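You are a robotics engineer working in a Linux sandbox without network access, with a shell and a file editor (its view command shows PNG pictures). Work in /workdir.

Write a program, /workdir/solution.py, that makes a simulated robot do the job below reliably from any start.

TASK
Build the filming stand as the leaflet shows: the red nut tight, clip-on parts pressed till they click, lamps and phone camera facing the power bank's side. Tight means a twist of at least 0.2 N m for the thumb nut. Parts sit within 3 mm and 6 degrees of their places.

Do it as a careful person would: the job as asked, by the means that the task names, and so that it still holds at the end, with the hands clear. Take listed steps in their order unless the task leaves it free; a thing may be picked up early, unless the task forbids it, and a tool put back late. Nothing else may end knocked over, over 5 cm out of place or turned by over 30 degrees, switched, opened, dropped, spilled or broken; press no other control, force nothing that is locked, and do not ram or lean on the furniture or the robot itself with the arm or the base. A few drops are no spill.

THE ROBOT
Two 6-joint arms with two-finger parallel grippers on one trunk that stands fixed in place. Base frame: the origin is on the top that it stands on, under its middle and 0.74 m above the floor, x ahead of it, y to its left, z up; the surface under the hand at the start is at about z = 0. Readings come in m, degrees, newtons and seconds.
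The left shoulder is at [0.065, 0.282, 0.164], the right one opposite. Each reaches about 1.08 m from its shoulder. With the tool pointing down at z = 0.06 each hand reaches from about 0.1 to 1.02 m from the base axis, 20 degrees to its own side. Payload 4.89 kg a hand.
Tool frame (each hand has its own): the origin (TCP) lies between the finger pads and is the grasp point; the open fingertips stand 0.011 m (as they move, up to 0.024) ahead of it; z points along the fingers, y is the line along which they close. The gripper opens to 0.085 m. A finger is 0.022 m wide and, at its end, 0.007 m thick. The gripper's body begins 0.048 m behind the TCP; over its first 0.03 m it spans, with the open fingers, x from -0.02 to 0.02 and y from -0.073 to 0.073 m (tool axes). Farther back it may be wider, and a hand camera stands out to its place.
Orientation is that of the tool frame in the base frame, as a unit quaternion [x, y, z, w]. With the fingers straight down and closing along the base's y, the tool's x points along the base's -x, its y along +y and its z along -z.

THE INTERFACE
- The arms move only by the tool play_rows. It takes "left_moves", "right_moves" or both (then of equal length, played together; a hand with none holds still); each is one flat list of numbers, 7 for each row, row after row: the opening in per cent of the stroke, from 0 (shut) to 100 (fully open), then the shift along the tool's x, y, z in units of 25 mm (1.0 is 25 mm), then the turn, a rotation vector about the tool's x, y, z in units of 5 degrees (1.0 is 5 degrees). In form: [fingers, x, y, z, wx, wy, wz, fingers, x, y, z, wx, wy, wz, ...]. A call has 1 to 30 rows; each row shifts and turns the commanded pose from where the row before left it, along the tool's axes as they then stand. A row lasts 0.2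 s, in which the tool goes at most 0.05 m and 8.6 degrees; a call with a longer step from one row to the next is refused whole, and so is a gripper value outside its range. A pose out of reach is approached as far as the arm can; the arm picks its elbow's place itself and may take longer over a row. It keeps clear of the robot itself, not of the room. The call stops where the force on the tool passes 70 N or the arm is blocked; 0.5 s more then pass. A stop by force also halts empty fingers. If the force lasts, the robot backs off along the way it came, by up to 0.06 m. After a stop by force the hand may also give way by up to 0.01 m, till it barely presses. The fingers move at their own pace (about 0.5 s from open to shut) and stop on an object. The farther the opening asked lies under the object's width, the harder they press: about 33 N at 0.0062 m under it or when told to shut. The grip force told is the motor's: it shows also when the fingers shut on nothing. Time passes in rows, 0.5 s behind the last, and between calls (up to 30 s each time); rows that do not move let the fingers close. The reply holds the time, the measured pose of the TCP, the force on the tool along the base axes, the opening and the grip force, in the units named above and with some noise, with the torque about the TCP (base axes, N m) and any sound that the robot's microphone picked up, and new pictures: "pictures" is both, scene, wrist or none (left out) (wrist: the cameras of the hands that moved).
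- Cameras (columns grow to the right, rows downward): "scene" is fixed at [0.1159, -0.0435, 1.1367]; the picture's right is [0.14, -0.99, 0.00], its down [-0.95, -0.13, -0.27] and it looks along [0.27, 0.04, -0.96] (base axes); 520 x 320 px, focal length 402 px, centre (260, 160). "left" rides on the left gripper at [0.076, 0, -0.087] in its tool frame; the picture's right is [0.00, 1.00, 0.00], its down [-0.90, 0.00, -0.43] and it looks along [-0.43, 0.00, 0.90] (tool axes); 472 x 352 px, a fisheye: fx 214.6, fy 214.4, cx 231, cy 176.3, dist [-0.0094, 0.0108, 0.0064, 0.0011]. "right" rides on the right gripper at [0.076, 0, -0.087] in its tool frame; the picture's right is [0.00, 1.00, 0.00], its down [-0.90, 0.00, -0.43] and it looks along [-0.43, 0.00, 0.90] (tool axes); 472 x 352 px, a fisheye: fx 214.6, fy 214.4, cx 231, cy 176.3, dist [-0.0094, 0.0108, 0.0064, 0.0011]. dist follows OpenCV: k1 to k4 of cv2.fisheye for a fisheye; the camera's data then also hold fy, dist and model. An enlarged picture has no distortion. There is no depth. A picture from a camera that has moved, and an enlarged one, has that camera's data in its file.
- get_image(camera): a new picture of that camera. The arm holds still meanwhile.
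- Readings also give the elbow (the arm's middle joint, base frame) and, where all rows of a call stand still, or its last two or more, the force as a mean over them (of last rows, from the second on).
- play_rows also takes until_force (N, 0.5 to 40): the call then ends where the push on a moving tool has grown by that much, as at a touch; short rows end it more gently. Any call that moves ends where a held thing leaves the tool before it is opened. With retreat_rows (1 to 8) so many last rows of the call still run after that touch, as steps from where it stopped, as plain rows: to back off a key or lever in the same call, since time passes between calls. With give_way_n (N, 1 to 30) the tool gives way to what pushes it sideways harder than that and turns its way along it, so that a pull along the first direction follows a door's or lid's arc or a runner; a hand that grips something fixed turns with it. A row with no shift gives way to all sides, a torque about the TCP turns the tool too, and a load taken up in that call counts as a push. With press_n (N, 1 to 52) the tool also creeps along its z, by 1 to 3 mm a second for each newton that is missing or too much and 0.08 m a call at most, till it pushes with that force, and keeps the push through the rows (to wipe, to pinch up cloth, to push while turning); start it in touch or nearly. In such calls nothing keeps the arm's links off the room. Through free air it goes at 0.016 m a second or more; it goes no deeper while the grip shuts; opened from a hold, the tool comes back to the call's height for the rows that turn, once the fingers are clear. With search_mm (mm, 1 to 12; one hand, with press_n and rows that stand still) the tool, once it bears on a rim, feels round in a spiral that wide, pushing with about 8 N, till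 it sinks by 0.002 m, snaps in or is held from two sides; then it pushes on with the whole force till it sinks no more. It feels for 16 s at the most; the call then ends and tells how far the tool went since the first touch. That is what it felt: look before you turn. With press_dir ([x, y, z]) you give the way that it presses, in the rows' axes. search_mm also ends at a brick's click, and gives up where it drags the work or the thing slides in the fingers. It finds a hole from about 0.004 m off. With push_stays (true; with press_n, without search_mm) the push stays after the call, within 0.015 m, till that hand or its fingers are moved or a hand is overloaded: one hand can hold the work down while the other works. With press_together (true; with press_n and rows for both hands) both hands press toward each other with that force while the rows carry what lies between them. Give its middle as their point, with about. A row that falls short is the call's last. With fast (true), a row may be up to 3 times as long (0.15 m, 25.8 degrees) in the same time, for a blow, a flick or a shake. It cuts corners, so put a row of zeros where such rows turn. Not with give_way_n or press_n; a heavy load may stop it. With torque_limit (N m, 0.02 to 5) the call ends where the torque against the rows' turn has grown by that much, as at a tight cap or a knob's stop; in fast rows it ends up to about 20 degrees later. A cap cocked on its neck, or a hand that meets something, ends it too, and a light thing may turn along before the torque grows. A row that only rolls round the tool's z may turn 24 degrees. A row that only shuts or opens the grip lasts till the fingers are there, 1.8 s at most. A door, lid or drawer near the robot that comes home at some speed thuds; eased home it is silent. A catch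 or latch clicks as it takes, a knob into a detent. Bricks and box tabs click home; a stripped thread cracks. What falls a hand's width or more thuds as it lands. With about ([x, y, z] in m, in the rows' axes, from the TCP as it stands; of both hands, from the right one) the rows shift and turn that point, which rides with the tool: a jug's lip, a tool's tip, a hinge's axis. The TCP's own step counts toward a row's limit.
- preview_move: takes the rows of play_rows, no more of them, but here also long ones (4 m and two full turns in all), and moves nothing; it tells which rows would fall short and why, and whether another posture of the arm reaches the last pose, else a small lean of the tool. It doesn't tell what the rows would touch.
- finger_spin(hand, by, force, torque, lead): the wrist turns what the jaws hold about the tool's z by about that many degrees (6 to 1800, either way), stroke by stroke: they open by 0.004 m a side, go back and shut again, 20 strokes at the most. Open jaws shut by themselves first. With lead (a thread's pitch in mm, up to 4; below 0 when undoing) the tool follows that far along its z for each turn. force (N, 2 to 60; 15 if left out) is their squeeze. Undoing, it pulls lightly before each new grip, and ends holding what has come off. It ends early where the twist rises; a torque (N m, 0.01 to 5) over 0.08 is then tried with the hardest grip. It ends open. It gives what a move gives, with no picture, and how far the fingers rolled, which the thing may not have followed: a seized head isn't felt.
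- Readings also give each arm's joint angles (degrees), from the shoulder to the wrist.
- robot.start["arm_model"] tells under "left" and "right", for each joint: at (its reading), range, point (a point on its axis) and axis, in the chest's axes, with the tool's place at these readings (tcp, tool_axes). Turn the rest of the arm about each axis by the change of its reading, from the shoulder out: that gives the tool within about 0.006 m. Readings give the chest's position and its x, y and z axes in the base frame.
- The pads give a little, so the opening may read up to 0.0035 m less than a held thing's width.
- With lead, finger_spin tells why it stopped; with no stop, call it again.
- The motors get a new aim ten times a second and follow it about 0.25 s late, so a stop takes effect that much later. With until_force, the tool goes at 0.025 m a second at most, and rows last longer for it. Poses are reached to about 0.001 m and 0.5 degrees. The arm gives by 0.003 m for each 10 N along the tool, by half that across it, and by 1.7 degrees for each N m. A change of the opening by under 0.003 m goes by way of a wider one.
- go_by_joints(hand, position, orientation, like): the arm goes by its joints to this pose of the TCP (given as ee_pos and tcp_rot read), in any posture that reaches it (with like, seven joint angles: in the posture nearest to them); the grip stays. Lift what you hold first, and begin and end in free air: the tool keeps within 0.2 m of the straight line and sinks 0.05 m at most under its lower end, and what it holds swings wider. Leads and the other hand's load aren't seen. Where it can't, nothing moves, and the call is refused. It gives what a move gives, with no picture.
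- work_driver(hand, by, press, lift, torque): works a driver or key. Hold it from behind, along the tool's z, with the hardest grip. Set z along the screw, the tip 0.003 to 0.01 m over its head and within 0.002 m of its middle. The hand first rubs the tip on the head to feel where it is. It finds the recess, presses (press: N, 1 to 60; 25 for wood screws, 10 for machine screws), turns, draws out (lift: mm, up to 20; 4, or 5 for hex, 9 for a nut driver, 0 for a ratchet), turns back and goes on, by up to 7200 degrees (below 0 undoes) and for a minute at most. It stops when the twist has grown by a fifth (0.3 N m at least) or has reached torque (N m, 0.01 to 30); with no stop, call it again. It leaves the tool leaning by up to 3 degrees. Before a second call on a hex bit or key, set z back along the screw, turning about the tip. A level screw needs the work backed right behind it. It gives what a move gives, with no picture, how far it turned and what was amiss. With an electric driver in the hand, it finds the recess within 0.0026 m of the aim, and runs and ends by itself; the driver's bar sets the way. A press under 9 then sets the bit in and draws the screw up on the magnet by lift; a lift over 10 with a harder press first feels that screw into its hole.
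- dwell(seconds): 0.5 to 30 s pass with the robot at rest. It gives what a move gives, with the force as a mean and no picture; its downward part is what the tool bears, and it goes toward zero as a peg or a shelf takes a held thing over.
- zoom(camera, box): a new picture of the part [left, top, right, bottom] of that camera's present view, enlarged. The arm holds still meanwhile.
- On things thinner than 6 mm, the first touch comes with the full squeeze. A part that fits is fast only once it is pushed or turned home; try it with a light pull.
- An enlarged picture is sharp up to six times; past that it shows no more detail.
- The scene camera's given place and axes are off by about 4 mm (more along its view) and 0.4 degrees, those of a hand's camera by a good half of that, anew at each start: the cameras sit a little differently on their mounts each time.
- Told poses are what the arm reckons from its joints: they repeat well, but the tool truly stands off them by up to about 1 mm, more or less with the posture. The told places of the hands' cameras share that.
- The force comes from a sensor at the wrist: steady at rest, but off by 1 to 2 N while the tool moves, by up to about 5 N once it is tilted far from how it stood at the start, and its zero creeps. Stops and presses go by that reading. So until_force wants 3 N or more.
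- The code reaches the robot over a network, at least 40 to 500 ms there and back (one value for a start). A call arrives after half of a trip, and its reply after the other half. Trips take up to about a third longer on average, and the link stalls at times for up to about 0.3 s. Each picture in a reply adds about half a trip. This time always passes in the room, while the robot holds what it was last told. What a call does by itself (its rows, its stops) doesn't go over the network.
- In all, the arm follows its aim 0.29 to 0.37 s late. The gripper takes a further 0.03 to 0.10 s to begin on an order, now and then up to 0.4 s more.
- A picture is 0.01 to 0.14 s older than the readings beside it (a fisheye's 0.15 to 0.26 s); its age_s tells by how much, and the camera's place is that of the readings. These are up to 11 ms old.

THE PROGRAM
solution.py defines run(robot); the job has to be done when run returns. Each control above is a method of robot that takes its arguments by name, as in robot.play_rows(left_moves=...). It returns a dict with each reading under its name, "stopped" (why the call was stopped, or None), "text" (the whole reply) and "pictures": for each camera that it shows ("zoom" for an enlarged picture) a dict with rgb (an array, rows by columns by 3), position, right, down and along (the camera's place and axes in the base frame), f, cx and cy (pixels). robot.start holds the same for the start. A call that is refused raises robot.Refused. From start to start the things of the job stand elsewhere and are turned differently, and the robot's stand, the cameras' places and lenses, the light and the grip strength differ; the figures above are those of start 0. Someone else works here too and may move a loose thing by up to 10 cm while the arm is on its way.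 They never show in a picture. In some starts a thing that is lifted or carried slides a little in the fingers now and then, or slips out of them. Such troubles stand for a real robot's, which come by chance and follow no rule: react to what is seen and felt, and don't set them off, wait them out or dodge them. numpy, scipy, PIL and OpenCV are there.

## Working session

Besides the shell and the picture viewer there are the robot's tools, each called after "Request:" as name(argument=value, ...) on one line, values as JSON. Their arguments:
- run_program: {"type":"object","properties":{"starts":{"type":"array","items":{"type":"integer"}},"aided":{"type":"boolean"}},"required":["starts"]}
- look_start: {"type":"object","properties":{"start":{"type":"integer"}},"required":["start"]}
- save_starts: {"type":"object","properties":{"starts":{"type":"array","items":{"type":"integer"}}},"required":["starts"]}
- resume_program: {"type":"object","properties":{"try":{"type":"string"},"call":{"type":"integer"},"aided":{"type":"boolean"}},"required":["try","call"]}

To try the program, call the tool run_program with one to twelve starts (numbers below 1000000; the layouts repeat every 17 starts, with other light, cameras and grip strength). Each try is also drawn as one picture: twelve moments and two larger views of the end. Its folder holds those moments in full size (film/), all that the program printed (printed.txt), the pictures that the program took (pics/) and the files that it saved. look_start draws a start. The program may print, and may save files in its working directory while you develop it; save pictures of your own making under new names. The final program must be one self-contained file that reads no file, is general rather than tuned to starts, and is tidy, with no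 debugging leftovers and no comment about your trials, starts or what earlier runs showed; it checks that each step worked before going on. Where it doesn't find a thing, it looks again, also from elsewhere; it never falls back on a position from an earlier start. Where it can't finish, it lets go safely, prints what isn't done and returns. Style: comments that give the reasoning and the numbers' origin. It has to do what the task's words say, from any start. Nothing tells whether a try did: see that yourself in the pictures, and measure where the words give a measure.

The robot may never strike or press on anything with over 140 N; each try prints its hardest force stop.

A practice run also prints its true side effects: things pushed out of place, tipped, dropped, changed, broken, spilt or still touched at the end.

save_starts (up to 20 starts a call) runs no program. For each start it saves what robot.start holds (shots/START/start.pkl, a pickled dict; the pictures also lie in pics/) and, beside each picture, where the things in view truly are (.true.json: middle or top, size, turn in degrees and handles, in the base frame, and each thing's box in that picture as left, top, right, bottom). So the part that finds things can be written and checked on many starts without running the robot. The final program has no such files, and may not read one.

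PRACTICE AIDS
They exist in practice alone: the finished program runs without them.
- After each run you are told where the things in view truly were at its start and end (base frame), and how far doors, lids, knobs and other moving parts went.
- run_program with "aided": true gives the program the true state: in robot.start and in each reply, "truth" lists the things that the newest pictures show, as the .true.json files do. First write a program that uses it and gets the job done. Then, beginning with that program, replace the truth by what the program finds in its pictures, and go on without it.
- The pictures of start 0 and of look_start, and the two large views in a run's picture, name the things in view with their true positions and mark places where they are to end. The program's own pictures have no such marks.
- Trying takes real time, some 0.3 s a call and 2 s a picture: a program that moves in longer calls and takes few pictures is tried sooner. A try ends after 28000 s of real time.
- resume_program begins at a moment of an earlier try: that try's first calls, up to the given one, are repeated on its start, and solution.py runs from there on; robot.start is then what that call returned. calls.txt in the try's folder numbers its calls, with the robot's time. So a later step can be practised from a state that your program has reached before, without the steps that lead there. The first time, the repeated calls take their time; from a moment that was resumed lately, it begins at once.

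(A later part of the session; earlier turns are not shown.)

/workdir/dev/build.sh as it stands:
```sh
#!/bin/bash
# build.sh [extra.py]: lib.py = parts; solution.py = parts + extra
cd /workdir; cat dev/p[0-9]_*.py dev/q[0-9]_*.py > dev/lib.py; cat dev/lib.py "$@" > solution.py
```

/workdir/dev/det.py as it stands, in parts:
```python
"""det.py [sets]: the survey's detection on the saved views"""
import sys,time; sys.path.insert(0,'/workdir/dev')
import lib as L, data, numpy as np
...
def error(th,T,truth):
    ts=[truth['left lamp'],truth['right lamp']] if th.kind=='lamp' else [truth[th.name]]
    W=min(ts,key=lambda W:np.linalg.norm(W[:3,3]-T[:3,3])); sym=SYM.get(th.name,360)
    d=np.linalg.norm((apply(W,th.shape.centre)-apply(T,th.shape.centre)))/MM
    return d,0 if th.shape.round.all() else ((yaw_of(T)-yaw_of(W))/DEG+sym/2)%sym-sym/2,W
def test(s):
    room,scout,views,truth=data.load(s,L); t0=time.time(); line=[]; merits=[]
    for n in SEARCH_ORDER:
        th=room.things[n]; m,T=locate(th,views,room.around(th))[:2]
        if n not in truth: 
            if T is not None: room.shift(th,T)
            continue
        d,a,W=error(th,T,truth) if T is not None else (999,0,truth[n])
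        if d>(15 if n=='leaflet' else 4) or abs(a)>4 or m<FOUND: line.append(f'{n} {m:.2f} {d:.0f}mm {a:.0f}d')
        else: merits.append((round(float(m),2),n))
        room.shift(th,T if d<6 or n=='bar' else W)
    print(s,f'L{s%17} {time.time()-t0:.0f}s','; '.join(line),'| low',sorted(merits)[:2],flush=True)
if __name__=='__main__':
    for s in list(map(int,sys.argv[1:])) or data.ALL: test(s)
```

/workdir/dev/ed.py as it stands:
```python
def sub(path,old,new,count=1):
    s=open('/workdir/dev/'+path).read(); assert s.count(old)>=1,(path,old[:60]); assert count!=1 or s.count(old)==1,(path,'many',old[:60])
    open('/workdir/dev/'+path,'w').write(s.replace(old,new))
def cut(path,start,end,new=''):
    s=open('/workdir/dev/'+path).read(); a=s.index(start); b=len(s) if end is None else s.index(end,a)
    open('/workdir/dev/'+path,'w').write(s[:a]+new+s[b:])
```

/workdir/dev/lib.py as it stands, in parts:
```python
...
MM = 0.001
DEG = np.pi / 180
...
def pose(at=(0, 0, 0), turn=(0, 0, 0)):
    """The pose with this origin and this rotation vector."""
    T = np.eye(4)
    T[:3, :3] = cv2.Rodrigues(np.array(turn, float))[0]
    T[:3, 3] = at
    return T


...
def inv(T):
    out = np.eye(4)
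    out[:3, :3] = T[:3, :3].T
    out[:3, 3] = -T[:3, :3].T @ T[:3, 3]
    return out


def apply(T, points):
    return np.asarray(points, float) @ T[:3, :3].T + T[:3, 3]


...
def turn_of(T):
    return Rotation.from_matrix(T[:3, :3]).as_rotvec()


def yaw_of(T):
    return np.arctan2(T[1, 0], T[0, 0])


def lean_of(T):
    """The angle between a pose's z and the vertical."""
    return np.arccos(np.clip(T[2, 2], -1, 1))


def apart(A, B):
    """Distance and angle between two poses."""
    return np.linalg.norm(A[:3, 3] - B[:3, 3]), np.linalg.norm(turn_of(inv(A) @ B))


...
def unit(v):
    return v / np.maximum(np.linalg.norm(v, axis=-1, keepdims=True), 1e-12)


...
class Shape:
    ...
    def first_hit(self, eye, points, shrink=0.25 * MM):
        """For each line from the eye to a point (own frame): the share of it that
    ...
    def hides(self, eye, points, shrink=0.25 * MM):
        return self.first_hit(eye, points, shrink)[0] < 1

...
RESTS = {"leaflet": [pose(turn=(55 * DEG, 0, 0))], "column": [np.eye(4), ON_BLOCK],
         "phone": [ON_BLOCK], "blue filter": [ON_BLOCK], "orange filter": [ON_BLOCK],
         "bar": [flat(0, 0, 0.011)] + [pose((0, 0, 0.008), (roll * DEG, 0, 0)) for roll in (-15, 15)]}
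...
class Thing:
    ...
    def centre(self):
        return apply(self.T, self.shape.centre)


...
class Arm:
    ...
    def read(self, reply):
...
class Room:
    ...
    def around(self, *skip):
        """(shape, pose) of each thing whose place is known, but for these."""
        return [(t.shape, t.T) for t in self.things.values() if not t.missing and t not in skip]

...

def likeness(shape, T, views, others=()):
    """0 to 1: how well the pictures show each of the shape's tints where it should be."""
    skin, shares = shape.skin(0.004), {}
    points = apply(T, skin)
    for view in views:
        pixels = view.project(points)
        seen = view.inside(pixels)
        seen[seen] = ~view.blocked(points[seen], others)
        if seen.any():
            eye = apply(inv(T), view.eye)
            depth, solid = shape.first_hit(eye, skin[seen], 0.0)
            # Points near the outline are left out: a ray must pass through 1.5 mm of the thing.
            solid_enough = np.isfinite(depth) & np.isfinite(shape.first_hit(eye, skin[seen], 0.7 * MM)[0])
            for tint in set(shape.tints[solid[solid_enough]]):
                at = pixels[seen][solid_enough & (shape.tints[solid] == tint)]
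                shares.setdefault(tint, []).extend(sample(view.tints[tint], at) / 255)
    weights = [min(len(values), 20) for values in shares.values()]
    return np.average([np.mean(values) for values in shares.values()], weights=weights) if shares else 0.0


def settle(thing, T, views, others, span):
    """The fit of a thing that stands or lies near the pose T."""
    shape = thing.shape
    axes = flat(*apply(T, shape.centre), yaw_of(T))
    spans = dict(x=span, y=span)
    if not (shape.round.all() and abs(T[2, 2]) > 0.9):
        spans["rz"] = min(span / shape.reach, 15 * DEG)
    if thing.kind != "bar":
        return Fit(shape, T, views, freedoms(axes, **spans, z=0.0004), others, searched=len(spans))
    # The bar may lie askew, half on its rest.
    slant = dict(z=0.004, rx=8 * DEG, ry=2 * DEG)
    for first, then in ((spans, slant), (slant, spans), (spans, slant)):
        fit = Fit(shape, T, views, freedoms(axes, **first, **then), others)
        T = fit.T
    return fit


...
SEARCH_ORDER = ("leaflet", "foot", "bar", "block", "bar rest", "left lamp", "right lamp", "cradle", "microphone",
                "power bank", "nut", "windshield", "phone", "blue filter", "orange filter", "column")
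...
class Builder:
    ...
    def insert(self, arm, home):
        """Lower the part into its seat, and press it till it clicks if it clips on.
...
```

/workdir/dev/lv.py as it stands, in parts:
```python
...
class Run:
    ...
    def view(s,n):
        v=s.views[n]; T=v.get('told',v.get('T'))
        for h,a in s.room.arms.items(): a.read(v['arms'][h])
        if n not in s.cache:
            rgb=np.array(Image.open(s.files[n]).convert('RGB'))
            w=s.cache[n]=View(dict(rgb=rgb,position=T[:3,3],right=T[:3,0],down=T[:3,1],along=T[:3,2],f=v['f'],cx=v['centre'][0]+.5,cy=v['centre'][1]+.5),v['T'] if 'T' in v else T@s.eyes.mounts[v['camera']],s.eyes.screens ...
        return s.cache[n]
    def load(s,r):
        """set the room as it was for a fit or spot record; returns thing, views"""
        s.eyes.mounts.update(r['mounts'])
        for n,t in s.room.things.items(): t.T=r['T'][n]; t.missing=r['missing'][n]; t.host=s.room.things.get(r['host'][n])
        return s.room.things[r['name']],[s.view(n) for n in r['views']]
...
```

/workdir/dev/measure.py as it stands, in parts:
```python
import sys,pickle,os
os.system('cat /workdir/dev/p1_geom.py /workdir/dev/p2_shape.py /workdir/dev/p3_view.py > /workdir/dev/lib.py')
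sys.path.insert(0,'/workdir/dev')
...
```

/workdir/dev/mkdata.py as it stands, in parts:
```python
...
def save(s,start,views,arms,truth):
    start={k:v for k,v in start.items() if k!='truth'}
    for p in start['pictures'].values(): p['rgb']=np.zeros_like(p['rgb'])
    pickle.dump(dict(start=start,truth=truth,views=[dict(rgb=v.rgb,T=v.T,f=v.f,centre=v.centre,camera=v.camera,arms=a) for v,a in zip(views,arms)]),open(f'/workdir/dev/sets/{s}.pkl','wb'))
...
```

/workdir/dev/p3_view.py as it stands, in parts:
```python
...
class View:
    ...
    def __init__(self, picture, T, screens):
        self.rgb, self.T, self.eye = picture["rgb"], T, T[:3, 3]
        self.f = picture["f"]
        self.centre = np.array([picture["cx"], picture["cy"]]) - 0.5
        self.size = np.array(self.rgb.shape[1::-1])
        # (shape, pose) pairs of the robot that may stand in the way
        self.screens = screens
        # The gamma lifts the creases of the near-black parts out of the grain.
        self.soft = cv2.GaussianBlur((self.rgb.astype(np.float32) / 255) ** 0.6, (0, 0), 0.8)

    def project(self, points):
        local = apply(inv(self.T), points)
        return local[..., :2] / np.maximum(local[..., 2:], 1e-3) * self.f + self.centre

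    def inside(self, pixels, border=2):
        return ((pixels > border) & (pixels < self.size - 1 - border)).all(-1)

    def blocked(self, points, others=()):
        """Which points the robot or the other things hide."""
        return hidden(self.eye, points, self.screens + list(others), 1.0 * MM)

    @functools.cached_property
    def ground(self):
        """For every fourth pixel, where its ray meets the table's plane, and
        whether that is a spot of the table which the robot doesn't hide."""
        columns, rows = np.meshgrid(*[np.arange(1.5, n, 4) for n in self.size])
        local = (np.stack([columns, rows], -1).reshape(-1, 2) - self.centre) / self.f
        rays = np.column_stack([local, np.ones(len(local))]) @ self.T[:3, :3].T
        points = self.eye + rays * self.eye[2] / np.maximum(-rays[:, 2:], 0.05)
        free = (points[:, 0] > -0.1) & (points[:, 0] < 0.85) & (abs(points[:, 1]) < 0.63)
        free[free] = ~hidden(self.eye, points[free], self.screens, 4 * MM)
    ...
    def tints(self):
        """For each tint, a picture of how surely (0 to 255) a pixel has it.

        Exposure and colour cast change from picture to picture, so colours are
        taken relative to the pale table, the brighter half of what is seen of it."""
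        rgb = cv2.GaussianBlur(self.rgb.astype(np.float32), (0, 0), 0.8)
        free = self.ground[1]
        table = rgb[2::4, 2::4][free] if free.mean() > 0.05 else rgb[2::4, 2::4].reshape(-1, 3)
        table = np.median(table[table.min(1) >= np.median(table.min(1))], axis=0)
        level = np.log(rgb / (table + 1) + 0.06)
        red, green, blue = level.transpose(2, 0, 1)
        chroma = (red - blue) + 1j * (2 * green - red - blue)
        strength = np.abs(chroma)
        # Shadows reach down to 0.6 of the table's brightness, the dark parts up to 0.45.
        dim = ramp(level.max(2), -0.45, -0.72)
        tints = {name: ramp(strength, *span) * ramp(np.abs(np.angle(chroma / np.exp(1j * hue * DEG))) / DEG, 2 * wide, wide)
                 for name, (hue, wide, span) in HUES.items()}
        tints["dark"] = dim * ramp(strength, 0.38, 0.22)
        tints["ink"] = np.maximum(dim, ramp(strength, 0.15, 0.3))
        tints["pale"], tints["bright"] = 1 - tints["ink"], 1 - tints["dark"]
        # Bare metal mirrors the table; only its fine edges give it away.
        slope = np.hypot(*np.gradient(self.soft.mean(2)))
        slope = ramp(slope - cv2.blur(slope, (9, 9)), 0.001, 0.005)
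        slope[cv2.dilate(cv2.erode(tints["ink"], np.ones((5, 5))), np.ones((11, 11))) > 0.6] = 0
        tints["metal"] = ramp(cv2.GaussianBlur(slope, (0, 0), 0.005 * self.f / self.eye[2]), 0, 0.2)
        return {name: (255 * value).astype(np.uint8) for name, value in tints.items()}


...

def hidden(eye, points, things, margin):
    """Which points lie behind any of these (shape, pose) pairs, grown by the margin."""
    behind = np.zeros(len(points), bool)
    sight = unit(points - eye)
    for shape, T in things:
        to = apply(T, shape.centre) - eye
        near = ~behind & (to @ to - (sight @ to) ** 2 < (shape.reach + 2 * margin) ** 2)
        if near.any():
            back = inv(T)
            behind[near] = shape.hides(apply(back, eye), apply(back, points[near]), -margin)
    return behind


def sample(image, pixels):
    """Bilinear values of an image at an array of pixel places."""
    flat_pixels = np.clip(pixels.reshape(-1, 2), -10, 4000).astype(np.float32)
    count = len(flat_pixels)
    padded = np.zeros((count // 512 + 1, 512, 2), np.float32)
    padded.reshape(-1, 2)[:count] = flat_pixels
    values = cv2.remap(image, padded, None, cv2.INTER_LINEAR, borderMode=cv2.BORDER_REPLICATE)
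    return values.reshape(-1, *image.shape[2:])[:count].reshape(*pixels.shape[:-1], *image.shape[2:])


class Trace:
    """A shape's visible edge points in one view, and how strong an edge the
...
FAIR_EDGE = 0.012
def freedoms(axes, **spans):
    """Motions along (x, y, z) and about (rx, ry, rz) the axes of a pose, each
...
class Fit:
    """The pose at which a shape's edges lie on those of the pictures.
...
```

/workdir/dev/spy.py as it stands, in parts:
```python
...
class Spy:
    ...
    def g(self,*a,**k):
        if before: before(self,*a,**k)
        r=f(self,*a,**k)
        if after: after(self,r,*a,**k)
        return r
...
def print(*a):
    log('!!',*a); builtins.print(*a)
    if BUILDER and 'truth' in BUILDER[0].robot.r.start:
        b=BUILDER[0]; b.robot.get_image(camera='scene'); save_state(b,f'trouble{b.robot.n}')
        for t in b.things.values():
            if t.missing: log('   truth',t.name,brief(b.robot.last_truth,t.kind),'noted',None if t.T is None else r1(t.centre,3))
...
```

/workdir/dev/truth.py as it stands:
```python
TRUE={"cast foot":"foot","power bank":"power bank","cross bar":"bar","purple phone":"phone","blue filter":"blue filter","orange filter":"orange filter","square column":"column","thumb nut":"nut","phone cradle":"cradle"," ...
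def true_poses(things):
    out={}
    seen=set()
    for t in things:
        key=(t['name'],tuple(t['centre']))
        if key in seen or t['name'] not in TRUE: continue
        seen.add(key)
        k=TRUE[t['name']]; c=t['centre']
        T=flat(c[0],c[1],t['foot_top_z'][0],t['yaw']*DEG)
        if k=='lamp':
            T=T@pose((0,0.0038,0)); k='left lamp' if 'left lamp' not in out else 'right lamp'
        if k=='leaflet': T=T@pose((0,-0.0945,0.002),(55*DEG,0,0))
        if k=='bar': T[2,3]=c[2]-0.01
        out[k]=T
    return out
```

View /tmp/g.png

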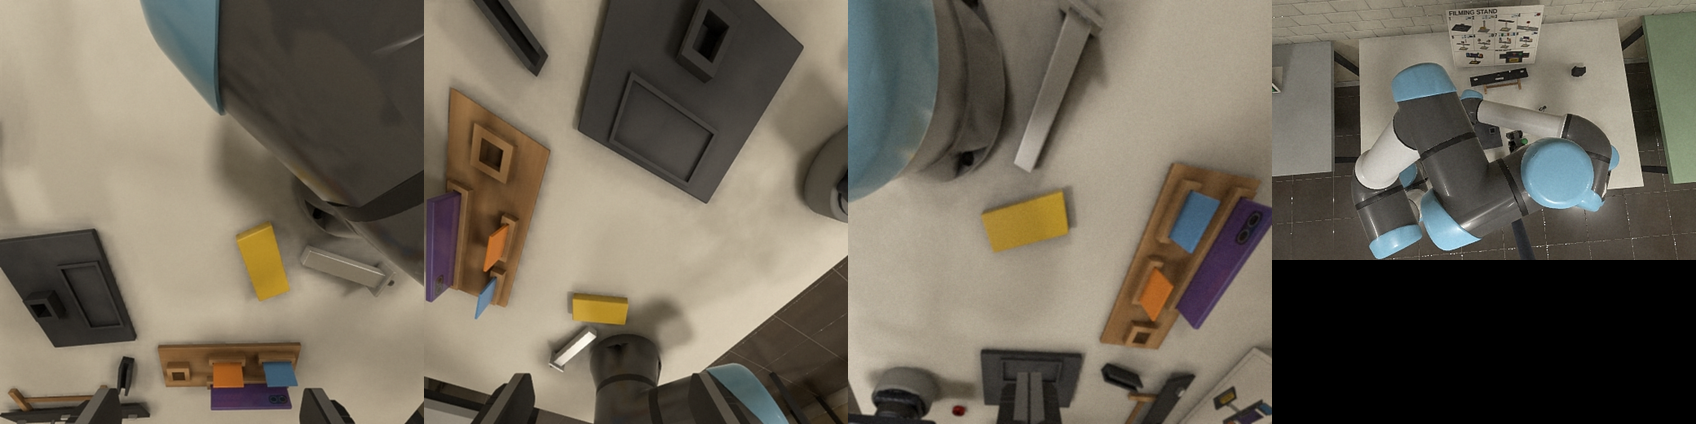

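```bash
cd /workdir; cp dev/p8_find.py dev/old_find.py; cp dev/p3_view.py dev/old_view.py
cat > dev/p8_find.py <<'E'
# ----------------------------------------------------------------------------
# Finding a thing whose place is not known: very many poses are guessed and rated
# roughly, the best are improved by small random changes, and then fitted properly
# ----------------------------------------------------------------------------

TABLE = (0.0, -0.58, 0.72, 0.58)  # the part of the table that is searched: x and y, from and to
SAMPLES = 64                      # points on a shape's faces, and as many on its edges, that rate a pose
BINS = 6                          # an edge's direction in a picture is told to 30 degrees


def scatter(count):
    """Points in the unit square of which any first few lie evenly (the R2 sequence)."""
    return np.arange(1, count + 1)[:, None] * (0.7548776662, 0.5698402910) % 1


def sphere(count):
    height, angle = 2 * scatter(count)[:, 0] - 1, 2 * np.pi * scatter(count)[:, 1]
    return np.column_stack([np.sqrt(1 - height ** 2)[:, None] * np.column_stack([np.cos(angle), np.sin(angle)]), height])


DIRECTIONS = sphere(300)  # about 12 degrees apart


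@functools.cache
def aspects(shape):
    """For each direction, what is seen of a shape from there (about its centre): points on the faces,
    on the edges and a step along these; the faces' solids; and what each of the points counts."""
    points, solids, weights = [], [], []
    for d in DIRECTIONS:
        eye, across = shape.centre + (0.3 + shape.reach) * d, unit(np.cross(d, (0.3, 0.5, 0.8)))
        rays = shape.centre + shape.reach * (2 * scatter(2000) - 1) @ [across, np.cross(d, across)] - eye
        depth, solid = shape.first_hit(eye, eye + rays, 0.0)
        hits = np.flatnonzero(np.isfinite(depth))
        faces = np.resize(hits, SAMPLES)
        p, tangent, outline = shape.edges(eye)
        weight = np.linalg.norm(np.cross(tangent, d), axis=1) * np.where(outline, 1.0, 0.5)
        edges = np.searchsorted(np.cumsum(weight), scatter(SAMPLES)[:, 0] * weight.sum())
        points.append([eye + depth[faces, None] * rays[faces], p[edges], p[edges] + MM * tangent[edges]])
        solids.append(solid[faces])
        weights.append((len(hits), weight.sum()))
    return (np.array(points) - shape.centre).astype(np.float32), np.array(solids), weights / np.mean(weights, axis=0)


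class Clues:
    """What one view says for and against a shape at each pixel, given the other things."""

    def __init__(self, view, shape, others):
        self.view, self.shape = view, shape
        self.depth = view.backdrop(others)
        names, self.layer = np.unique(shape.tints, return_inverse=True)
        # A tint counts for a pose only where nothing else accounts for it, and its absence against.
        shown = np.array([view.tints[name] for name in names], np.float32) / 255
        news = [0 if name in ("pale", "bright") else view.open_table([(s, T) for s, T in others if {name, "ink"} & set(s.tints)])
                for name in names]
        self.faces = np.array([tint * new - (1 - tint) for tint, new in zip(shown, news)])

    def rate(self, R, at, count):
        """For poses (axes, centre): the evidence summed over so many samples, and how much was in view."""
        view, (points, solids, weights) = self.view, aspects(self.shape)
        k = (np.einsum("nij,ni->nj", R, view.eye - at) @ DIRECTIONS.T).argmax(1)
        axes = (view.T[:3, :3].T @ R).transpose(0, 2, 1).astype(np.float32)
        local = points[k, :, :count] @ axes[:, None] + apply(inv(view.T), at).astype(np.float32)[:, None, None]
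        pixels = local[..., :2] / np.maximum(local[..., 2:], 0.01) * view.f + view.centre.astype(np.float32)
        along = pixels[:, 2] - pixels[:, 1]
        bins = np.rint(np.arctan2(along[..., 1], along[..., 0]) * (BINS / np.pi)).astype(int) % BINS
        column, row = (np.clip(pixels[:, :2, :, i] + 0.5, 0, view.size[i] - 1).astype(int) for i in (0, 1))
        seen = local[:, :2, :, 2] < self.depth[row, column] + 0.006
        faces = self.faces[self.layer[solids[k, :count]], row[:, 0], column[:, 0]]
        edges = view.creases[bins, row[:, 1], column[:, 1]] / np.float32(128) - 0.4
        return (weights[k, 0] * (faces * seen[:, 0]).mean(1) + weights[k, 1] * (edges * seen[:, 1]).mean(1),
                seen.mean((1, 2)))


def rate(clues, R, at, count=SAMPLES):
    """The mean evidence for each pose in the views that show it; one view alone isn't trusted in full."""
    total, views = np.zeros(len(at)), np.ones(len(at))
    for clue in clues:
        near = clue.view.shows(at, clue.shape.reach)
        if near.any():
            evidence, seen = clue.rate(R[near], at[near], count)
            total[near] += evidence
            views[near] += seen
    return total / views


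def relief(things):
    """A function that tells the height of the highest of these things, or of the table, at points."""
    cell, origin = 0.003, np.array([-0.3, -0.8])
    heights = np.zeros((450, 540))
    for shape, T in things:
        points = apply(T, shape.skin(cell))
        np.maximum.at(heights, tuple(np.clip((points[:, :2] - origin) / cell, 0, (449, 539)).astype(int).T), points[:, 2])
    return lambda points: heights[tuple(np.moveaxis(np.clip((points[..., :2] - origin) / cell, 0, (449, 539)).astype(int), -1, 0))]


def guesses(shape, views, others, area, rests):
    """The likeliest poses of a shape, the best first, with their ratings. It stands as
    in one of the rests, turned anyhow, or without these lies in any way on anything."""
    dice, clues = np.random.default_rng(0), [Clues(view, shape, others) for view in views]
    if not rests:
        # It may lie under the mounted bar as well as on it.
        grounds = relief(others), relief([(s, T) for s, T in others if T[2, 3] < 0.1])
        skin = dice.permutation(shape.skin(0.006) - shape.centre)[:150]

    def draw(xy):
        count = len(xy)
        spin = Rotation.from_rotvec(np.outer(dice.uniform(-np.pi, np.pi, count), (0, 0, 1)))
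        if rests:
            rest = np.array(rests)[dice.integers(len(rests), size=count)]
            return spin.as_matrix() @ rest[:, :3, :3], np.column_stack([xy, rest[:, 2, :3] @ shape.centre + rest[:, 2, 3]])
        # Half of the guesses lie flat on a face, the others lean.
        lean = Rotation.from_rotvec(dice.normal(0, 25 * DEG, (count, 3)) * dice.integers(2, size=(count, 1)))
        R = (spin * lean * Rotation.create_group("O")[dice.integers(24, size=count)]).as_matrix()
        points = skin @ R.transpose(0, 2, 1) + np.pad(xy, ((0, 0), (0, 1)))[:, None]
        drops = [(ground(points) - points[..., 2]).max(1) for ground in grounds]
        return R, np.column_stack([xy, np.choose(dice.integers(2, size=count), drops)])

    def distinct(R, at, ratings, count, distance, angle):
        chosen, free = [], np.ones(len(at), bool)
        while len(chosen) < count and free.any():
            chosen.append(np.where(free, ratings, -np.inf).argmax())
            free &= ((np.linalg.norm(at - at[chosen[-1]], axis=1) > distance)
                     | ((R * R[chosen[-1]]).sum((1, 2)) < 1 + 2 * np.cos(angle) - 1e-6))
        return R[chosen], at[chosen], ratings[chosen]

    R, at = draw(area[:2] + scatter(16000) * np.subtract(area[2:], area[:2]))
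    R, at, _ = distinct(R, at, rate(clues, R, at, 16), 10, shape.reach, np.pi)
    sites = [draw(site[:2] + dice.normal(0, 0.004 + shape.reach / 5, (600 if rests else 2000, 2))) for site in at]
    sites = [distinct(R, at, rate(clues, R, at, 32), 6 if rests else 16, 0.01, 25 * DEG) for R, at in sites]
    R, at, ratings = (np.concatenate(column) for column in zip(*sites))
    shift, turn = ((1, 1, 0), (0, 0, 1)) if rests else ((1, 1, 1), (1, 1, 1))
    for step in np.geomspace(0.006, 0.0007, 14):
        size = step * dice.uniform(0.3, 1.3, (len(at), 32, 1)) * (np.arange(32) > 0)[:, None]
        turns = Rotation.from_rotvec((size * dice.normal(size=(len(at), 32, 3)) * turn).reshape(-1, 3) * 1.5 / shape.reach)
        Rs = turns.as_matrix() @ np.repeat(R, 32, axis=0)
        ats = (at[:, None] + size * dice.normal(size=(len(at), 32, 3)) * shift).reshape(-1, 3)
        rated = rate(clues, Rs, ats)
        if not rests:
            rated += 20 * np.minimum((Rs[:, 2] @ skin.T).min(1) + ats[:, 2] + MM, 0)  # it can't be in the table
        best = rated.reshape(-1, 32).argmax(1) + 32 * np.arange(len(at))
        R, at, ratings = distinct(Rs[best], ats[best], rated[best], max(8, int(0.85 * len(at))), 0.004, 10 * DEG)
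    return [(rating, pose(a, Rotation.from_matrix(r).as_rotvec()) @ pose(-shape.centre)) for r, a, rating in zip(R, at, ratings)]


E
python3 - <<'E'
import sys; sys.path.insert(0,'/workdir/dev')
from ed import sub,cut
old=open('/workdir/dev/old_find.py').read()
tail=old[old.index('def likeness'):old.index('def settle')]
tail+='''def settle(thing, T, views, others, span, askew):
    """The fit of a thing near the pose T, at which it stands level or else lies askew."""
    shape, axes = thing.shape, pose(apply(T, thing.shape.centre), turn_of(T) if askew else (0, 0, yaw_of(T)))
    turn = min(span / shape.reach, 15 * DEG)
    spin = {} if shape.round.all() else dict(rz=turn)
    if not askew:
        return Fit(shape, T, views, freedoms(axes, x=span, y=span, **spin, z=0.0004), others, searched=2 + len(spin))
    # Six freedoms are too many for one grid, so shifts and turns are searched in turn.
    shifts, turns = dict(x=span, y=span, z=span), dict(rx=2 * turn, ry=turn, **spin)
    for first, then in ((shifts, turns), (turns, shifts), (shifts, turns)):
        fit = Fit(shape, T, views, freedoms(axes, **first, **then), others, searched=len(first))
        T = fit.T
    return fit


def locate(thing, views, others, area, rests):
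    """The likeliest pose of the thing in these pictures, and its merit (0 to 1)."""
    shape, best = thing.shape, (0.0, None)
    found = guesses(shape, views, others, area, rests)
    for rating, T in found[:6]:
        if rating > 0.5 * found[0][0]:
            near = [view for view in views if view.shows(apply(T, shape.centre), shape.reach)]
            fit = settle(thing, T, near, others, 0.003, not rests or thing.kind == "bar")
            merit = fit.score * likeness(shape, fit.T, near, others) * min(1.0, rating / 0.5)
            best = max(best, (merit, fit.T), key=lambda pair: pair[0])
    return best


'''
open('/workdir/dev/p8_find.py','a').write(tail)
cut('p3_view.py','    def blocked(self','    @functools.cached_property\n    def tints','''    def shows(self, centres, reach):
        """Whether things of this reach about these centres are at least partly in the picture."""
        depth = (centres - self.eye) @ self.T[:3, 2]
        return self.inside(self.project(centres), -0.7 * reach * self.f / np.maximum(depth, 0.05)[..., None]) & (depth > 0.03)

    def blocked(self, points, others=()):
        """Which points the robot or the other things hide."""
        return hidden(self.eye, points, self.screens + list(others), 1.0 * MM)

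    @functools.cached_property
    def rays(self):
        """For every third pixel, the point at a depth of 1 m."""
        columns, rows = np.meshgrid(*[np.arange(1, n, 3) for n in self.size])
        return apply(self.T, np.dstack([(np.dstack([columns, rows]) - self.centre) / self.f, np.ones(rows.shape)]))

    def depths(self, things, margin):
        """For each of the rays, the depth at which it meets any of these things, grown by the margin."""
        depths = np.full(self.rays.shape[:2], np.inf, np.float32)
        for shape, T in things:
            key = shape, T.tobytes(), margin
            if key not in self.known:
                near = in_line(self.eye, self.rays, shape, T, margin)
                self.known[key] = near, shape.first_hit(apply(inv(T), self.eye), apply(inv(T), self.rays[near]), -margin)[0]
            near, depth = self.known[key]
            depths[near] = np.minimum(depths[near], depth)
        return depths

    def enlarged(self, coarse):
        return np.repeat(np.repeat(np.pad(coarse, (0, 1), "edge"), 3, 0), 3, 1)[:self.size[1], :self.size[0]]

    def backdrop(self, others):
        """A picture of the depth beyond which the robot or these things hide all; 0 round its rim."""
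        depths = np.minimum(self.depths(self.screens, 4 * MM), self.depths(others, 0.0))
        return np.pad(self.enlarged(depths)[1:-1, 1:-1], 1)

    def open_table(self, others=()):
        """A picture that is True where the table is seen, away from the robot and these things."""
        rays = self.rays - self.eye
        x, y, _ = (self.eye + rays * self.eye[2] / np.maximum(-rays[..., 2:], 0.05)).transpose(2, 0, 1)
        free = np.isinf(self.depths(self.screens + list(others), 4 * MM))
        return self.enlarged(free & (x > -0.1) & (x < 0.85) & (abs(y) < 0.63))

    @functools.cached_property
    def creases(self):
        """For each direction, a picture of how surely (0 to 255) a sharp edge runs that way near a pixel."""
        down, right = np.gradient(self.soft, axis=(0, 1))
        steepest, maps = np.sqrt((down ** 2 + right ** 2).sum(2)), []
        sharp = np.maximum(steepest - cv2.blur(steepest, (7, 7)), 0)
        for angle in np.arange(BINS) * np.pi / BINS:
            across = np.linalg.norm(down * np.cos(angle) - right * np.sin(angle), axis=2) / (steepest + 1e-9)
            merit = cv2.GaussianBlur((sharp / (sharp + FAIR_EDGE / 2) * across ** 4).astype(np.float32), (0, 0), 1)
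            maps.append(cv2.GaussianBlur(cv2.dilate(merit, np.ones((3, 3))), (0, 0), 1))
        return (255 * np.minimum(2 * np.array(maps), 1)).astype(np.uint8)

''')
sub('p3_view.py','''        free = self.ground[1]
        table = rgb[2::4, 2::4][free] if free.mean() > 0.05 else rgb[2::4, 2::4].reshape(-1, 3)
''','''        free = self.open_table()
        table = (rgb[free] if free.mean() > 0.05 else rgb.reshape(-1, 3))[::7]
''')
sub('p3_view.py','''        self.screens = screens
''','''        self.screens, self.known = screens, {}
''')
cut('p3_view.py','def hidden(','def sample(','''def in_line(eye, points, shape, T, margin):
    """Which of the lines from the eye through the points pass near a shape."""
    to = apply(T, shape.centre) - eye
    return to @ to - (unit(points - eye) @ to) ** 2 < (shape.reach + 2 * margin) ** 2


def hidden(eye, points, things, margin):
    """Which points lie behind any of these (shape, pose) pairs, grown by the margin."""
    behind = np.zeros(len(points), bool)
    for shape, T in things:
        near = ~behind & in_line(eye, points, shape, T, margin)
        if near.any():
            behind[near] = shape.hides(apply(inv(T), eye), apply(inv(T), points[near]), -margin)
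    return behind


''')
E
sed -i 's/m,T=locate(th,views,room.around(th))\[:2\]/m,T=locate(th,views,room.around(th),(0.45,*TABLE[1:]) if n=="leaflet" else TABLE,RESTS.get(th.kind,[np.eye(4)]))[:2]/' dev/det.py
cat dev/ed.py; dev/build.sh; (timeout 500 python3 dev/det.py 2 18 > /tmp/a.txt 2>&1 &  timeout 500 python3 dev/det.py 4 11 > /tmp/b.txt 2>&1; wait); cat /tmp/a.txt /tmp/b.txt | head -c 4000
```

```text
def sub(path,old,new,count=1):
    s=open('/workdir/dev/'+path).read(); assert s.count(old)>=1,(path,old[:60]); assert count!=1 or s.count(old)==1,(path,'many',old[:60])
    open('/workdir/dev/'+path,'w').write(s.replace(old,new))
def cut(path,start,end,new=''):
    s=open('/workdir/dev/'+path).read(); a=s.index(start); b=len(s) if end is None else s.index(end,a)
    open('/workdir/dev/'+path,'w').write(s[:a]+new+s[b:])
2 L2 82s leaflet 0.12 122mm 0d | low [(0.35, 'phone'), (0.45, 'blue filter')]
18 L1 57s bar rest 0.41 320mm 6d | low [(0.33, 'blue filter'), (0.38, 'phone')]
4 L4 68s bar 0.43 5mm -0d; phone 0.19 4mm -0d | low [(0.41, 'power bank'), (0.42, 'column')]
11 L11 68s foot 0.56 5mm -0d; bar 0.45 8mm -0d; blue filter 0.00 999mm 0d | low [(0.34, 'phone'), (0.37, 'block')]
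```

```bash
cd /workdir; cat > dev/drops.py <<'E'
"""drops.py starts: the search for fallen parts on the records of run 025"""
import sys,time,os; sys.path.insert(0,'/workdir/dev')
from lv import *
from truth import TRUE
def crop(view,shape,T,others,draw=True):
    c=apply(T,shape.centre); p=view.project(c); r=int(max(1.25*shape.reach,0.035)*view.f/np.linalg.norm(view.eye-c))
    im=(255*(view.rgb/255.)**0.6).astype('uint8'); s=100/r
    M=np.array([[s,0,100-s*p[0]],[0,s,100-s*p[1]]]); im=cv2.warpAffine(im,M,(200,200),flags=cv2.INTER_CUBIC)
    t=Trace(view,shape,T,others,0.001)
    for q,o in zip(t.pixels@M[:,:2].T+M[:,2],t.outline):
        x,y=np.rint(q).astype(int)
        if 0<=x<200 and 0<=y<200: im[y,x]=(255,0,0) if o else (0,220,255)
    return im
def test(s,only=None):
    R=Run(f'025_start{s}'); known={}; rows=[]
    for r in R.of('drop'):
        th,views=R.load(r); t0=time.time()
        for n,T in known.items(): R.room.things[n].T=T; R.room.things[n].missing=False
        others=R.room.around(th); c=apply(r['noted'],th.shape.centre)[:2]
        cache=f'/tmp/drop_{s}_{th.name}.npy'
        if only and th.name not in only and os.path.exists(cache): known[th.name]=np.load(cache); continue
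        area=(*np.maximum(c-0.22,(-0.08,TABLE[1])),*np.minimum(c+0.22,TABLE[2:]))
        m,T=locate(th,views,others,area,None)[:2]
        ts=[t for t in r['truth'] if TRUE.get(t['name'])==th.kind]
        if T is None: print(s,th.name,'none',flush=True); continue
        cen=apply(T,th.shape.centre); t=min(ts,key=lambda t:np.linalg.norm(cen-t['centre'])) if ts else dict(centre=[0,0,0],tilt=0)
        d=np.linalg.norm(cen-t['centre'])/MM; a=lean_of(T)/DEG
        if 'filter' in th.name and abs(180-a-t['tilt'])<abs(a-t['tilt']): a=180-a
        bad=d>5 or abs(a-t['tilt'])>6 and not (th.name=='nut' and a>170)
        print(s,f"{th.name} {m:.2f} {d:.0f}mm lean {a:.0f}/{t['tilt']} z{cen[2]/MM:.0f} {time.time()-t0:.0f}s",'***' if bad else '',flush=True)
        if m>0.2: known[th.name]=T; np.save(cache,T)
        if bad or m<0.3: Image.fromarray(np.hstack([crop(v,th.shape,T,others) for v in views])).save(f'/tmp/dr_{s}_{th.name.replace(" ","")}.png')
if __name__=='__main__':
    only=[a for a in sys.argv[1:] if not a.isdigit()]
    for s in [a for a in sys.argv[1:] if a.isdigit()] or (61,62,64,65,66,68,69,70,73): test(s,only)
E
sed -i 's/^def true_poses/def true_poses/' dev/truth.py; rm -f /tmp/dr_*.png; export OMP_NUM_THREADS=1 OPENBLAS_NUM_THREADS=1; (timeout 3000 python3 dev/det.py > /tmp/det1.txt 2>&1 &) ; timeout 560 python3 dev/drops.py > /tmp/dr.txt 2>&1; head -c 4000 /tmp/dr.txt
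```

```text
61 left lamp 0.60 2mm lean 90/91 z17 4s 
61 right lamp 0.71 1mm lean 91/91 z18 3s 
61 windshield 0.78 1mm lean 179/180 z20 4s 
61 blue filter 0.82 1mm lean 90/90 z136 4s 
61 orange filter 0.86 2mm lean 91/90 z1 3s 
61 phone 0.55 1mm lean 90/90 z3 4s 
62 blue filter 0.76 3mm lean 89/90 z37 3s 
62 orange filter 0.87 2mm lean 90/90 z29 3s 
62 phone 0.43 3mm lean 91/90 z6 4s 
64 cradle 0.52 35mm lean 100/180 z64 4s ***
64 microphone 0.72 1mm lean 94/95 z10 4s 
64 left lamp 0.69 1mm lean 1/0 z32 3s 
64 right lamp 0.68 1mm lean 0/0 z168 4s 
64 windshield 0.83 2mm lean 90/90 z18 3s 
64 blue filter 0.80 2mm lean 115/115 z27 3s 
64 orange filter 0.78 1mm lean 89/90 z3 3s 
64 phone 0.64 2mm lean 117/116 z31 4s 
65 column 0.48 299mm lean 166/59 z129 4s ***
65 bar 0.67 15mm lean 179/0 z-2 5s ***
65 nut 0.82 2mm lean 5/0 z12 3s 
65 cradle 0.69 5mm lean 76/92 z14 4s ***
65 microphone 0.65 2mm lean 95/95 z12 3s 
65 left lamp 0.76 1mm lean 1/0 z33 4s 
65 right lamp 0.73 1mm lean 90/90 z26 3s 
65 windshield 0.84 1mm lean 1/0 z37 3s 
65 blue filter 0.79 2mm lean 91/90 z1 3s 
65 orange filter 0.65 4mm lean 2/0 z40 3s 
65 phone 0.64 1mm lean 0/0 z33 4s 
66 blue filter 0.85 2mm lean 91/90 z-0 3s 
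66 orange filter 0.75 1mm lean 55/55 z210 3s 
66 phone 0.65 1mm lean 90/90 z3 4s 
68 power bank 0.88 2mm lean 179/180 z12 4s 
68 column 0.51 1mm lean 83/83 z34 4s 
68 bar 0.64 15mm lean 166/21 z21 4s ***
68 nut 0.79 1mm lean 166/0 z5 3s ***
68 cradle 0.90 200mm lean 1/0 z17 3s ***
68 microphone 0.32 295mm lean 0/0 z55 3s ***
68 left lamp 0.63 80mm lean 91/0 z18 4s ***
68 right lamp 0.66 21mm lean 1/0 z32 4s ***
68 windshield 0.87 10mm lean 1/0 z21 3s ***
68 blue filter 0.70 2mm lean 1/0 z43 3s 
68 orange filter 0.91 1mm lean 90/90 z26 3s 
68 phone 0.36 7mm lean 153/38 z36 4s ***
69 column 0.54 1mm lean 85/86 z14 4s 
69 bar 0.68 12mm lean 167/13 z32 4s ***
69 nut 0.66 2mm lean 159/0 z4 3s ***
69 cradle 0.78 1mm lean 1/0 z54 3s 
69 microphone 0.60 1mm lean 0/0 z38 3s 
69 left lamp 0.58 1mm lean 89/90 z26 3s 
69 right lamp 0.55 1mm lean 1/0 z32 4s 
69 windshield 0.89 1mm lean 1/0 z21 3s 
69 blue filter 0.82 1mm lean 91/90 z1 3s 
69 orange filter 0.79 2mm lean 91/90 z1 3s 
69 phone 0.62 1mm lean 89/90 z14 3s 
70 cradle 0.90 1mm lean 1/0 z16 3s 
70 microphone 0.72 0mm lean 94/95 z145 4s 
70 left lamp 0.71 1mm lean 1/0 z32 3s 
70 right lamp 0.68 0mm lean 1/0 z167 4s 
70 windshield 0.96 1mm lean 0/0 z21 3s 
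70 blue filter 0.81 1mm lean 79/79 z11 3s 
70 orange filter 0.72 2mm lean 2/0 z42 3s 
70 phone 0.73 1mm lean 0/0 z70 4s 
73 nut 0.65 2mm lean 156/0 z4 3s ***
73 cradle 0.80 1mm lean 1/0 z16 4s 
73 microphone 0.54 1mm lean 1/0 z37 3s 
73 left lamp 0.52 1mm lean 180/180 z34 4s 
73 right lamp 0.73 1mm lean 1/0 z32 4s 
73 windshield 0.81 1mm lean 1/0 z21 3s 
73 blue filter 0.80 1mm lean 99/98 z8 3s 
73 orange filter 0.81 0mm lean 75/77 z11 3s 
73 phone 0.38 1mm lean 178/0 z44 4s ***
```

```bash
cd /workdir; python3 - <<'E'
import glob,numpy as np
from PIL import Image,ImageDraw
fs=[f'/tmp/dr_{n}.png' for n in ('64_cradle','65_column','65_bar','65_cradle','68_bar','68_nut','68_microphone','68_phone','69_bar','69_nut','73_phone','68_leftlamp')]
S=Image.new('RGB',(1800,800))
for k,f in enumerate(fs):
    im=Image.open(f); ImageDraw.Draw(im).text((2,2),f[8:-4],fill=(255,255,0)); S.paste(im,(k%3*600,k//3*200))
S.save('/tmp/g.png')
E
cat /tmp/det1.txt
```

```text
2 L2 49s leaflet 0.12 122mm 0d | low [(0.35, 'phone'), (0.45, 'blue filter')]
4 L4 32s bar 0.43 5mm -0d; phone 0.19 4mm -0d | low [(0.41, 'power bank'), (0.42, 'column')]
5 L5 36s bar 0.26 5mm 179d; bar rest 0.38 401mm 11d | low [(0.45, 'blue filter'), (0.47, 'phone')]
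8 L8 32s  | low [(0.4, 'leaflet'), (0.42, 'power bank')]
11 L11 38s foot 0.56 5mm -0d; bar 0.45 8mm -0d; blue filter 0.00 999mm 0d | low [(0.34, 'phone'), (0.37, 'block')]
12 L12 37s column 0.36 651mm -40d | low [(0.29, 'phone'), (0.42, 'block')]
17 L0 39s bar rest 0.52 372mm 1d | low [(0.41, 'phone'), (0.42, 'bar')]
```

View /tmp/g.png

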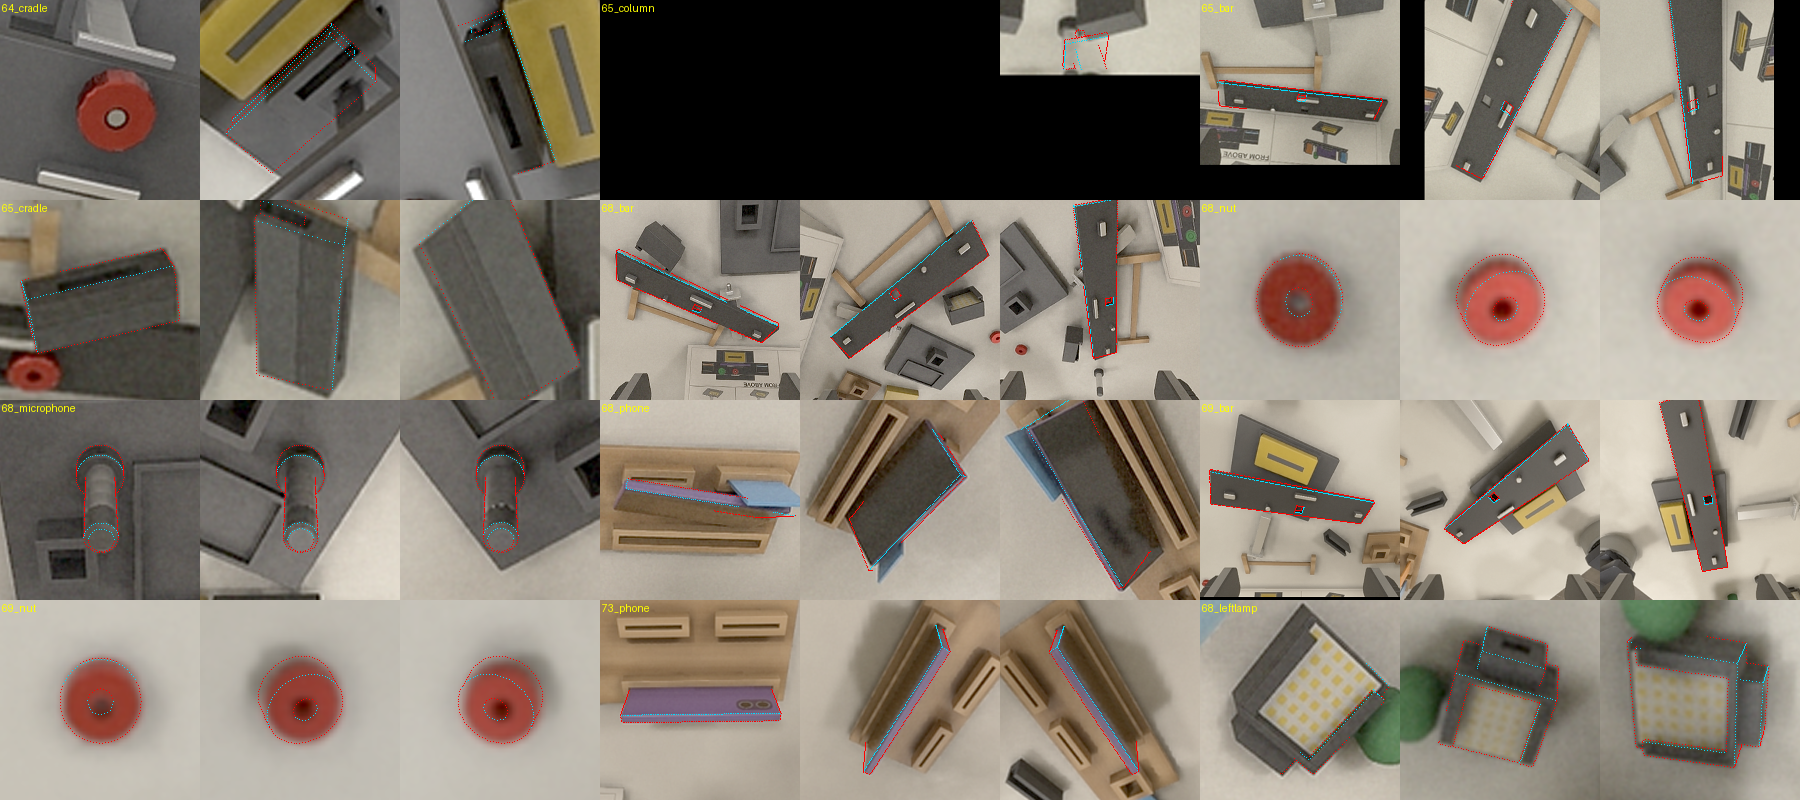

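```bash
cd /workdir; cat > dev/det2.py <<'E'
"""det2.py set:name ...: picture of a survey find; the things before it at their true poses"""
import sys,time; sys.path.insert(0,'/workdir/dev')
import lib as L, data, numpy as np
from lib import *
from drops import crop
from det import error
from PIL import Image
rows=[]
for arg in sys.argv[1:]:
    s,name=arg.split(':'); room,scout,views,truth=data.load(int(s),L)
    for n in SEARCH_ORDER[:SEARCH_ORDER.index(name)]:
        if n in truth: room.shift(room.things[n],truth[n])
    th=room.things[name]; others=room.around(th); shape=th.shape; W=truth[name]
    area=(0.45,*TABLE[1:]) if name=="leaflet" else TABLE; rests=RESTS.get(th.kind,[np.eye(4)])
    g=guesses(shape,views,others,area,rests); print(arg,[(round(r,2),int(error(th,T,truth)[0])) for r,T in g[:8]])
    clues=[Clues(v,shape,others) for v in views]; print('   true rating',rate(clues,W[None,:3,:3],apply(W,shape.centre)[None]))
    m,T=locate(th,views,others,area,rests)[:2]; T=W if T is None else T
    near=sorted([v for v in views if v.shows(apply(T,shape.centre),shape.reach)],key=lambda v:-len(Trace(v,shape,T,others,0.001).points))
    print('   merit %.2f'%m,np.round(apply(T,shape.centre)-apply(W,shape.centre),3),[ (round(f.score,2),round(likeness(shape,f.T,near,others),2),int(apart(f.T,W)[0]/MM)) for f in [settle(th,X,near,others,0.003,False) for X in (T,W)]])
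    ims=[crop(v,shape,T,others) for v in near[:5]]; rows.append(np.hstack(ims+[0*ims[0]]*(5-len(ims))))
Image.fromarray(np.vstack(rows)).resize((1500,300*len(rows))).save('/tmp/g.png')
E
export OMP_NUM_THREADS=1 OPENBLAS_NUM_THREADS=1; timeout 500 python3 dev/det2.py 11:foot "17:bar rest" 12:column 4:phone "11:blue filter" 2:leaflet 2>&1 | head -c 3000; cat /tmp/det1.txt | tail -n +8 | cut -d'|' -f1
```

```text
11:foot [(np.float64(2.79), 1), (np.float64(2.28), 1), (np.float64(1.76), 34), (np.float64(1.68), 35), (np.float64(1.68), 29), (np.float64(1.31), 21), (np.float64(1.08), 317), (np.float64(1.04), 361)]
   true rating [2.7164566]
   merit 0.56 [ 0.005 -0.     0.   ] [(0.58, np.float64(0.97), 5), (0.62, np.float64(0.98), 0)]
17:bar rest [(np.float64(0.63), 0), (np.float64(0.58), 372), (np.float64(0.56), 0), (np.float64(0.45), 418), (np.float64(0.41), 417), (np.float64(0.35), 414), (np.float64(0.24), 414), (np.float64(0.15), 380)]
   true rating [0.56480856]
   merit 0.50 [-0.056  0.367 -0.   ] [(0.5, np.float64(1.0), 371), (0.65, np.float64(0.76), 0)]
12:column [(np.float64(0.47), 706), (np.float64(0.44), 652), (np.float64(0.4), 657), (np.float64(0.4), 653), (np.float64(0.4), 709), (np.float64(0.37), 711), (np.float64(0.36), 706), (np.float64(0.36), 711)]
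   true rating [0.47841553]
   merit 0.38 [ 0.502 -0.425 -0.   ] [(0.5, np.float64(0.95), 657), (0.0, 0.0, 0)]
4:phone [(np.float64(0.95), 1), (np.float64(0.85), 9), (np.float64(0.76), 14), (np.float64(0.74), 19), (np.float64(0.59), 1), (np.float64(0.48), 579), (np.float64(0.43), 60), (np.float64(0.42), 568)]
   true rating [0.92725871]
   merit 0.21 [ 0.     0.004 -0.   ] [(0.49, np.float64(0.41), 4), (0.49, np.float64(0.44), 3)]
11:blue filter [(np.float64(0.58), 82), (np.float64(0.51), 80), (np.float64(0.51), 523), (np.float64(0.51), 74), (np.float64(0.48), 518), (np.float64(0.46), 438), (np.float64(0.45), 433), (np.float64(0.45), 69)]
   true rating [0.50181166]
   merit 0.00 [0. 0. 0.] [(0.63, np.float64(0.8), 0), (0.63, np.float64(0.8), 0)]
2:leaflet [(np.float64(0.33), 121), (np.float64(0.31), 442), (np.float64(0.29), 285), (np.float64(0.26), 289), (np.float64(0.25), 107), (np.float64(0.24), 415), (np.float64(0.24), 497), (np.float64(0.22), 157)]
   true rating [0.78676313]
   merit 0.12 [-0.01   0.122 -0.002] [(0.34, np.float64(0.52), 121), (0.58, np.float64(0.91), 1)]
18 L1 39s bar rest 0.41 320mm 6d 
19 L2 49s leaflet 0.13 111mm 1d 
```

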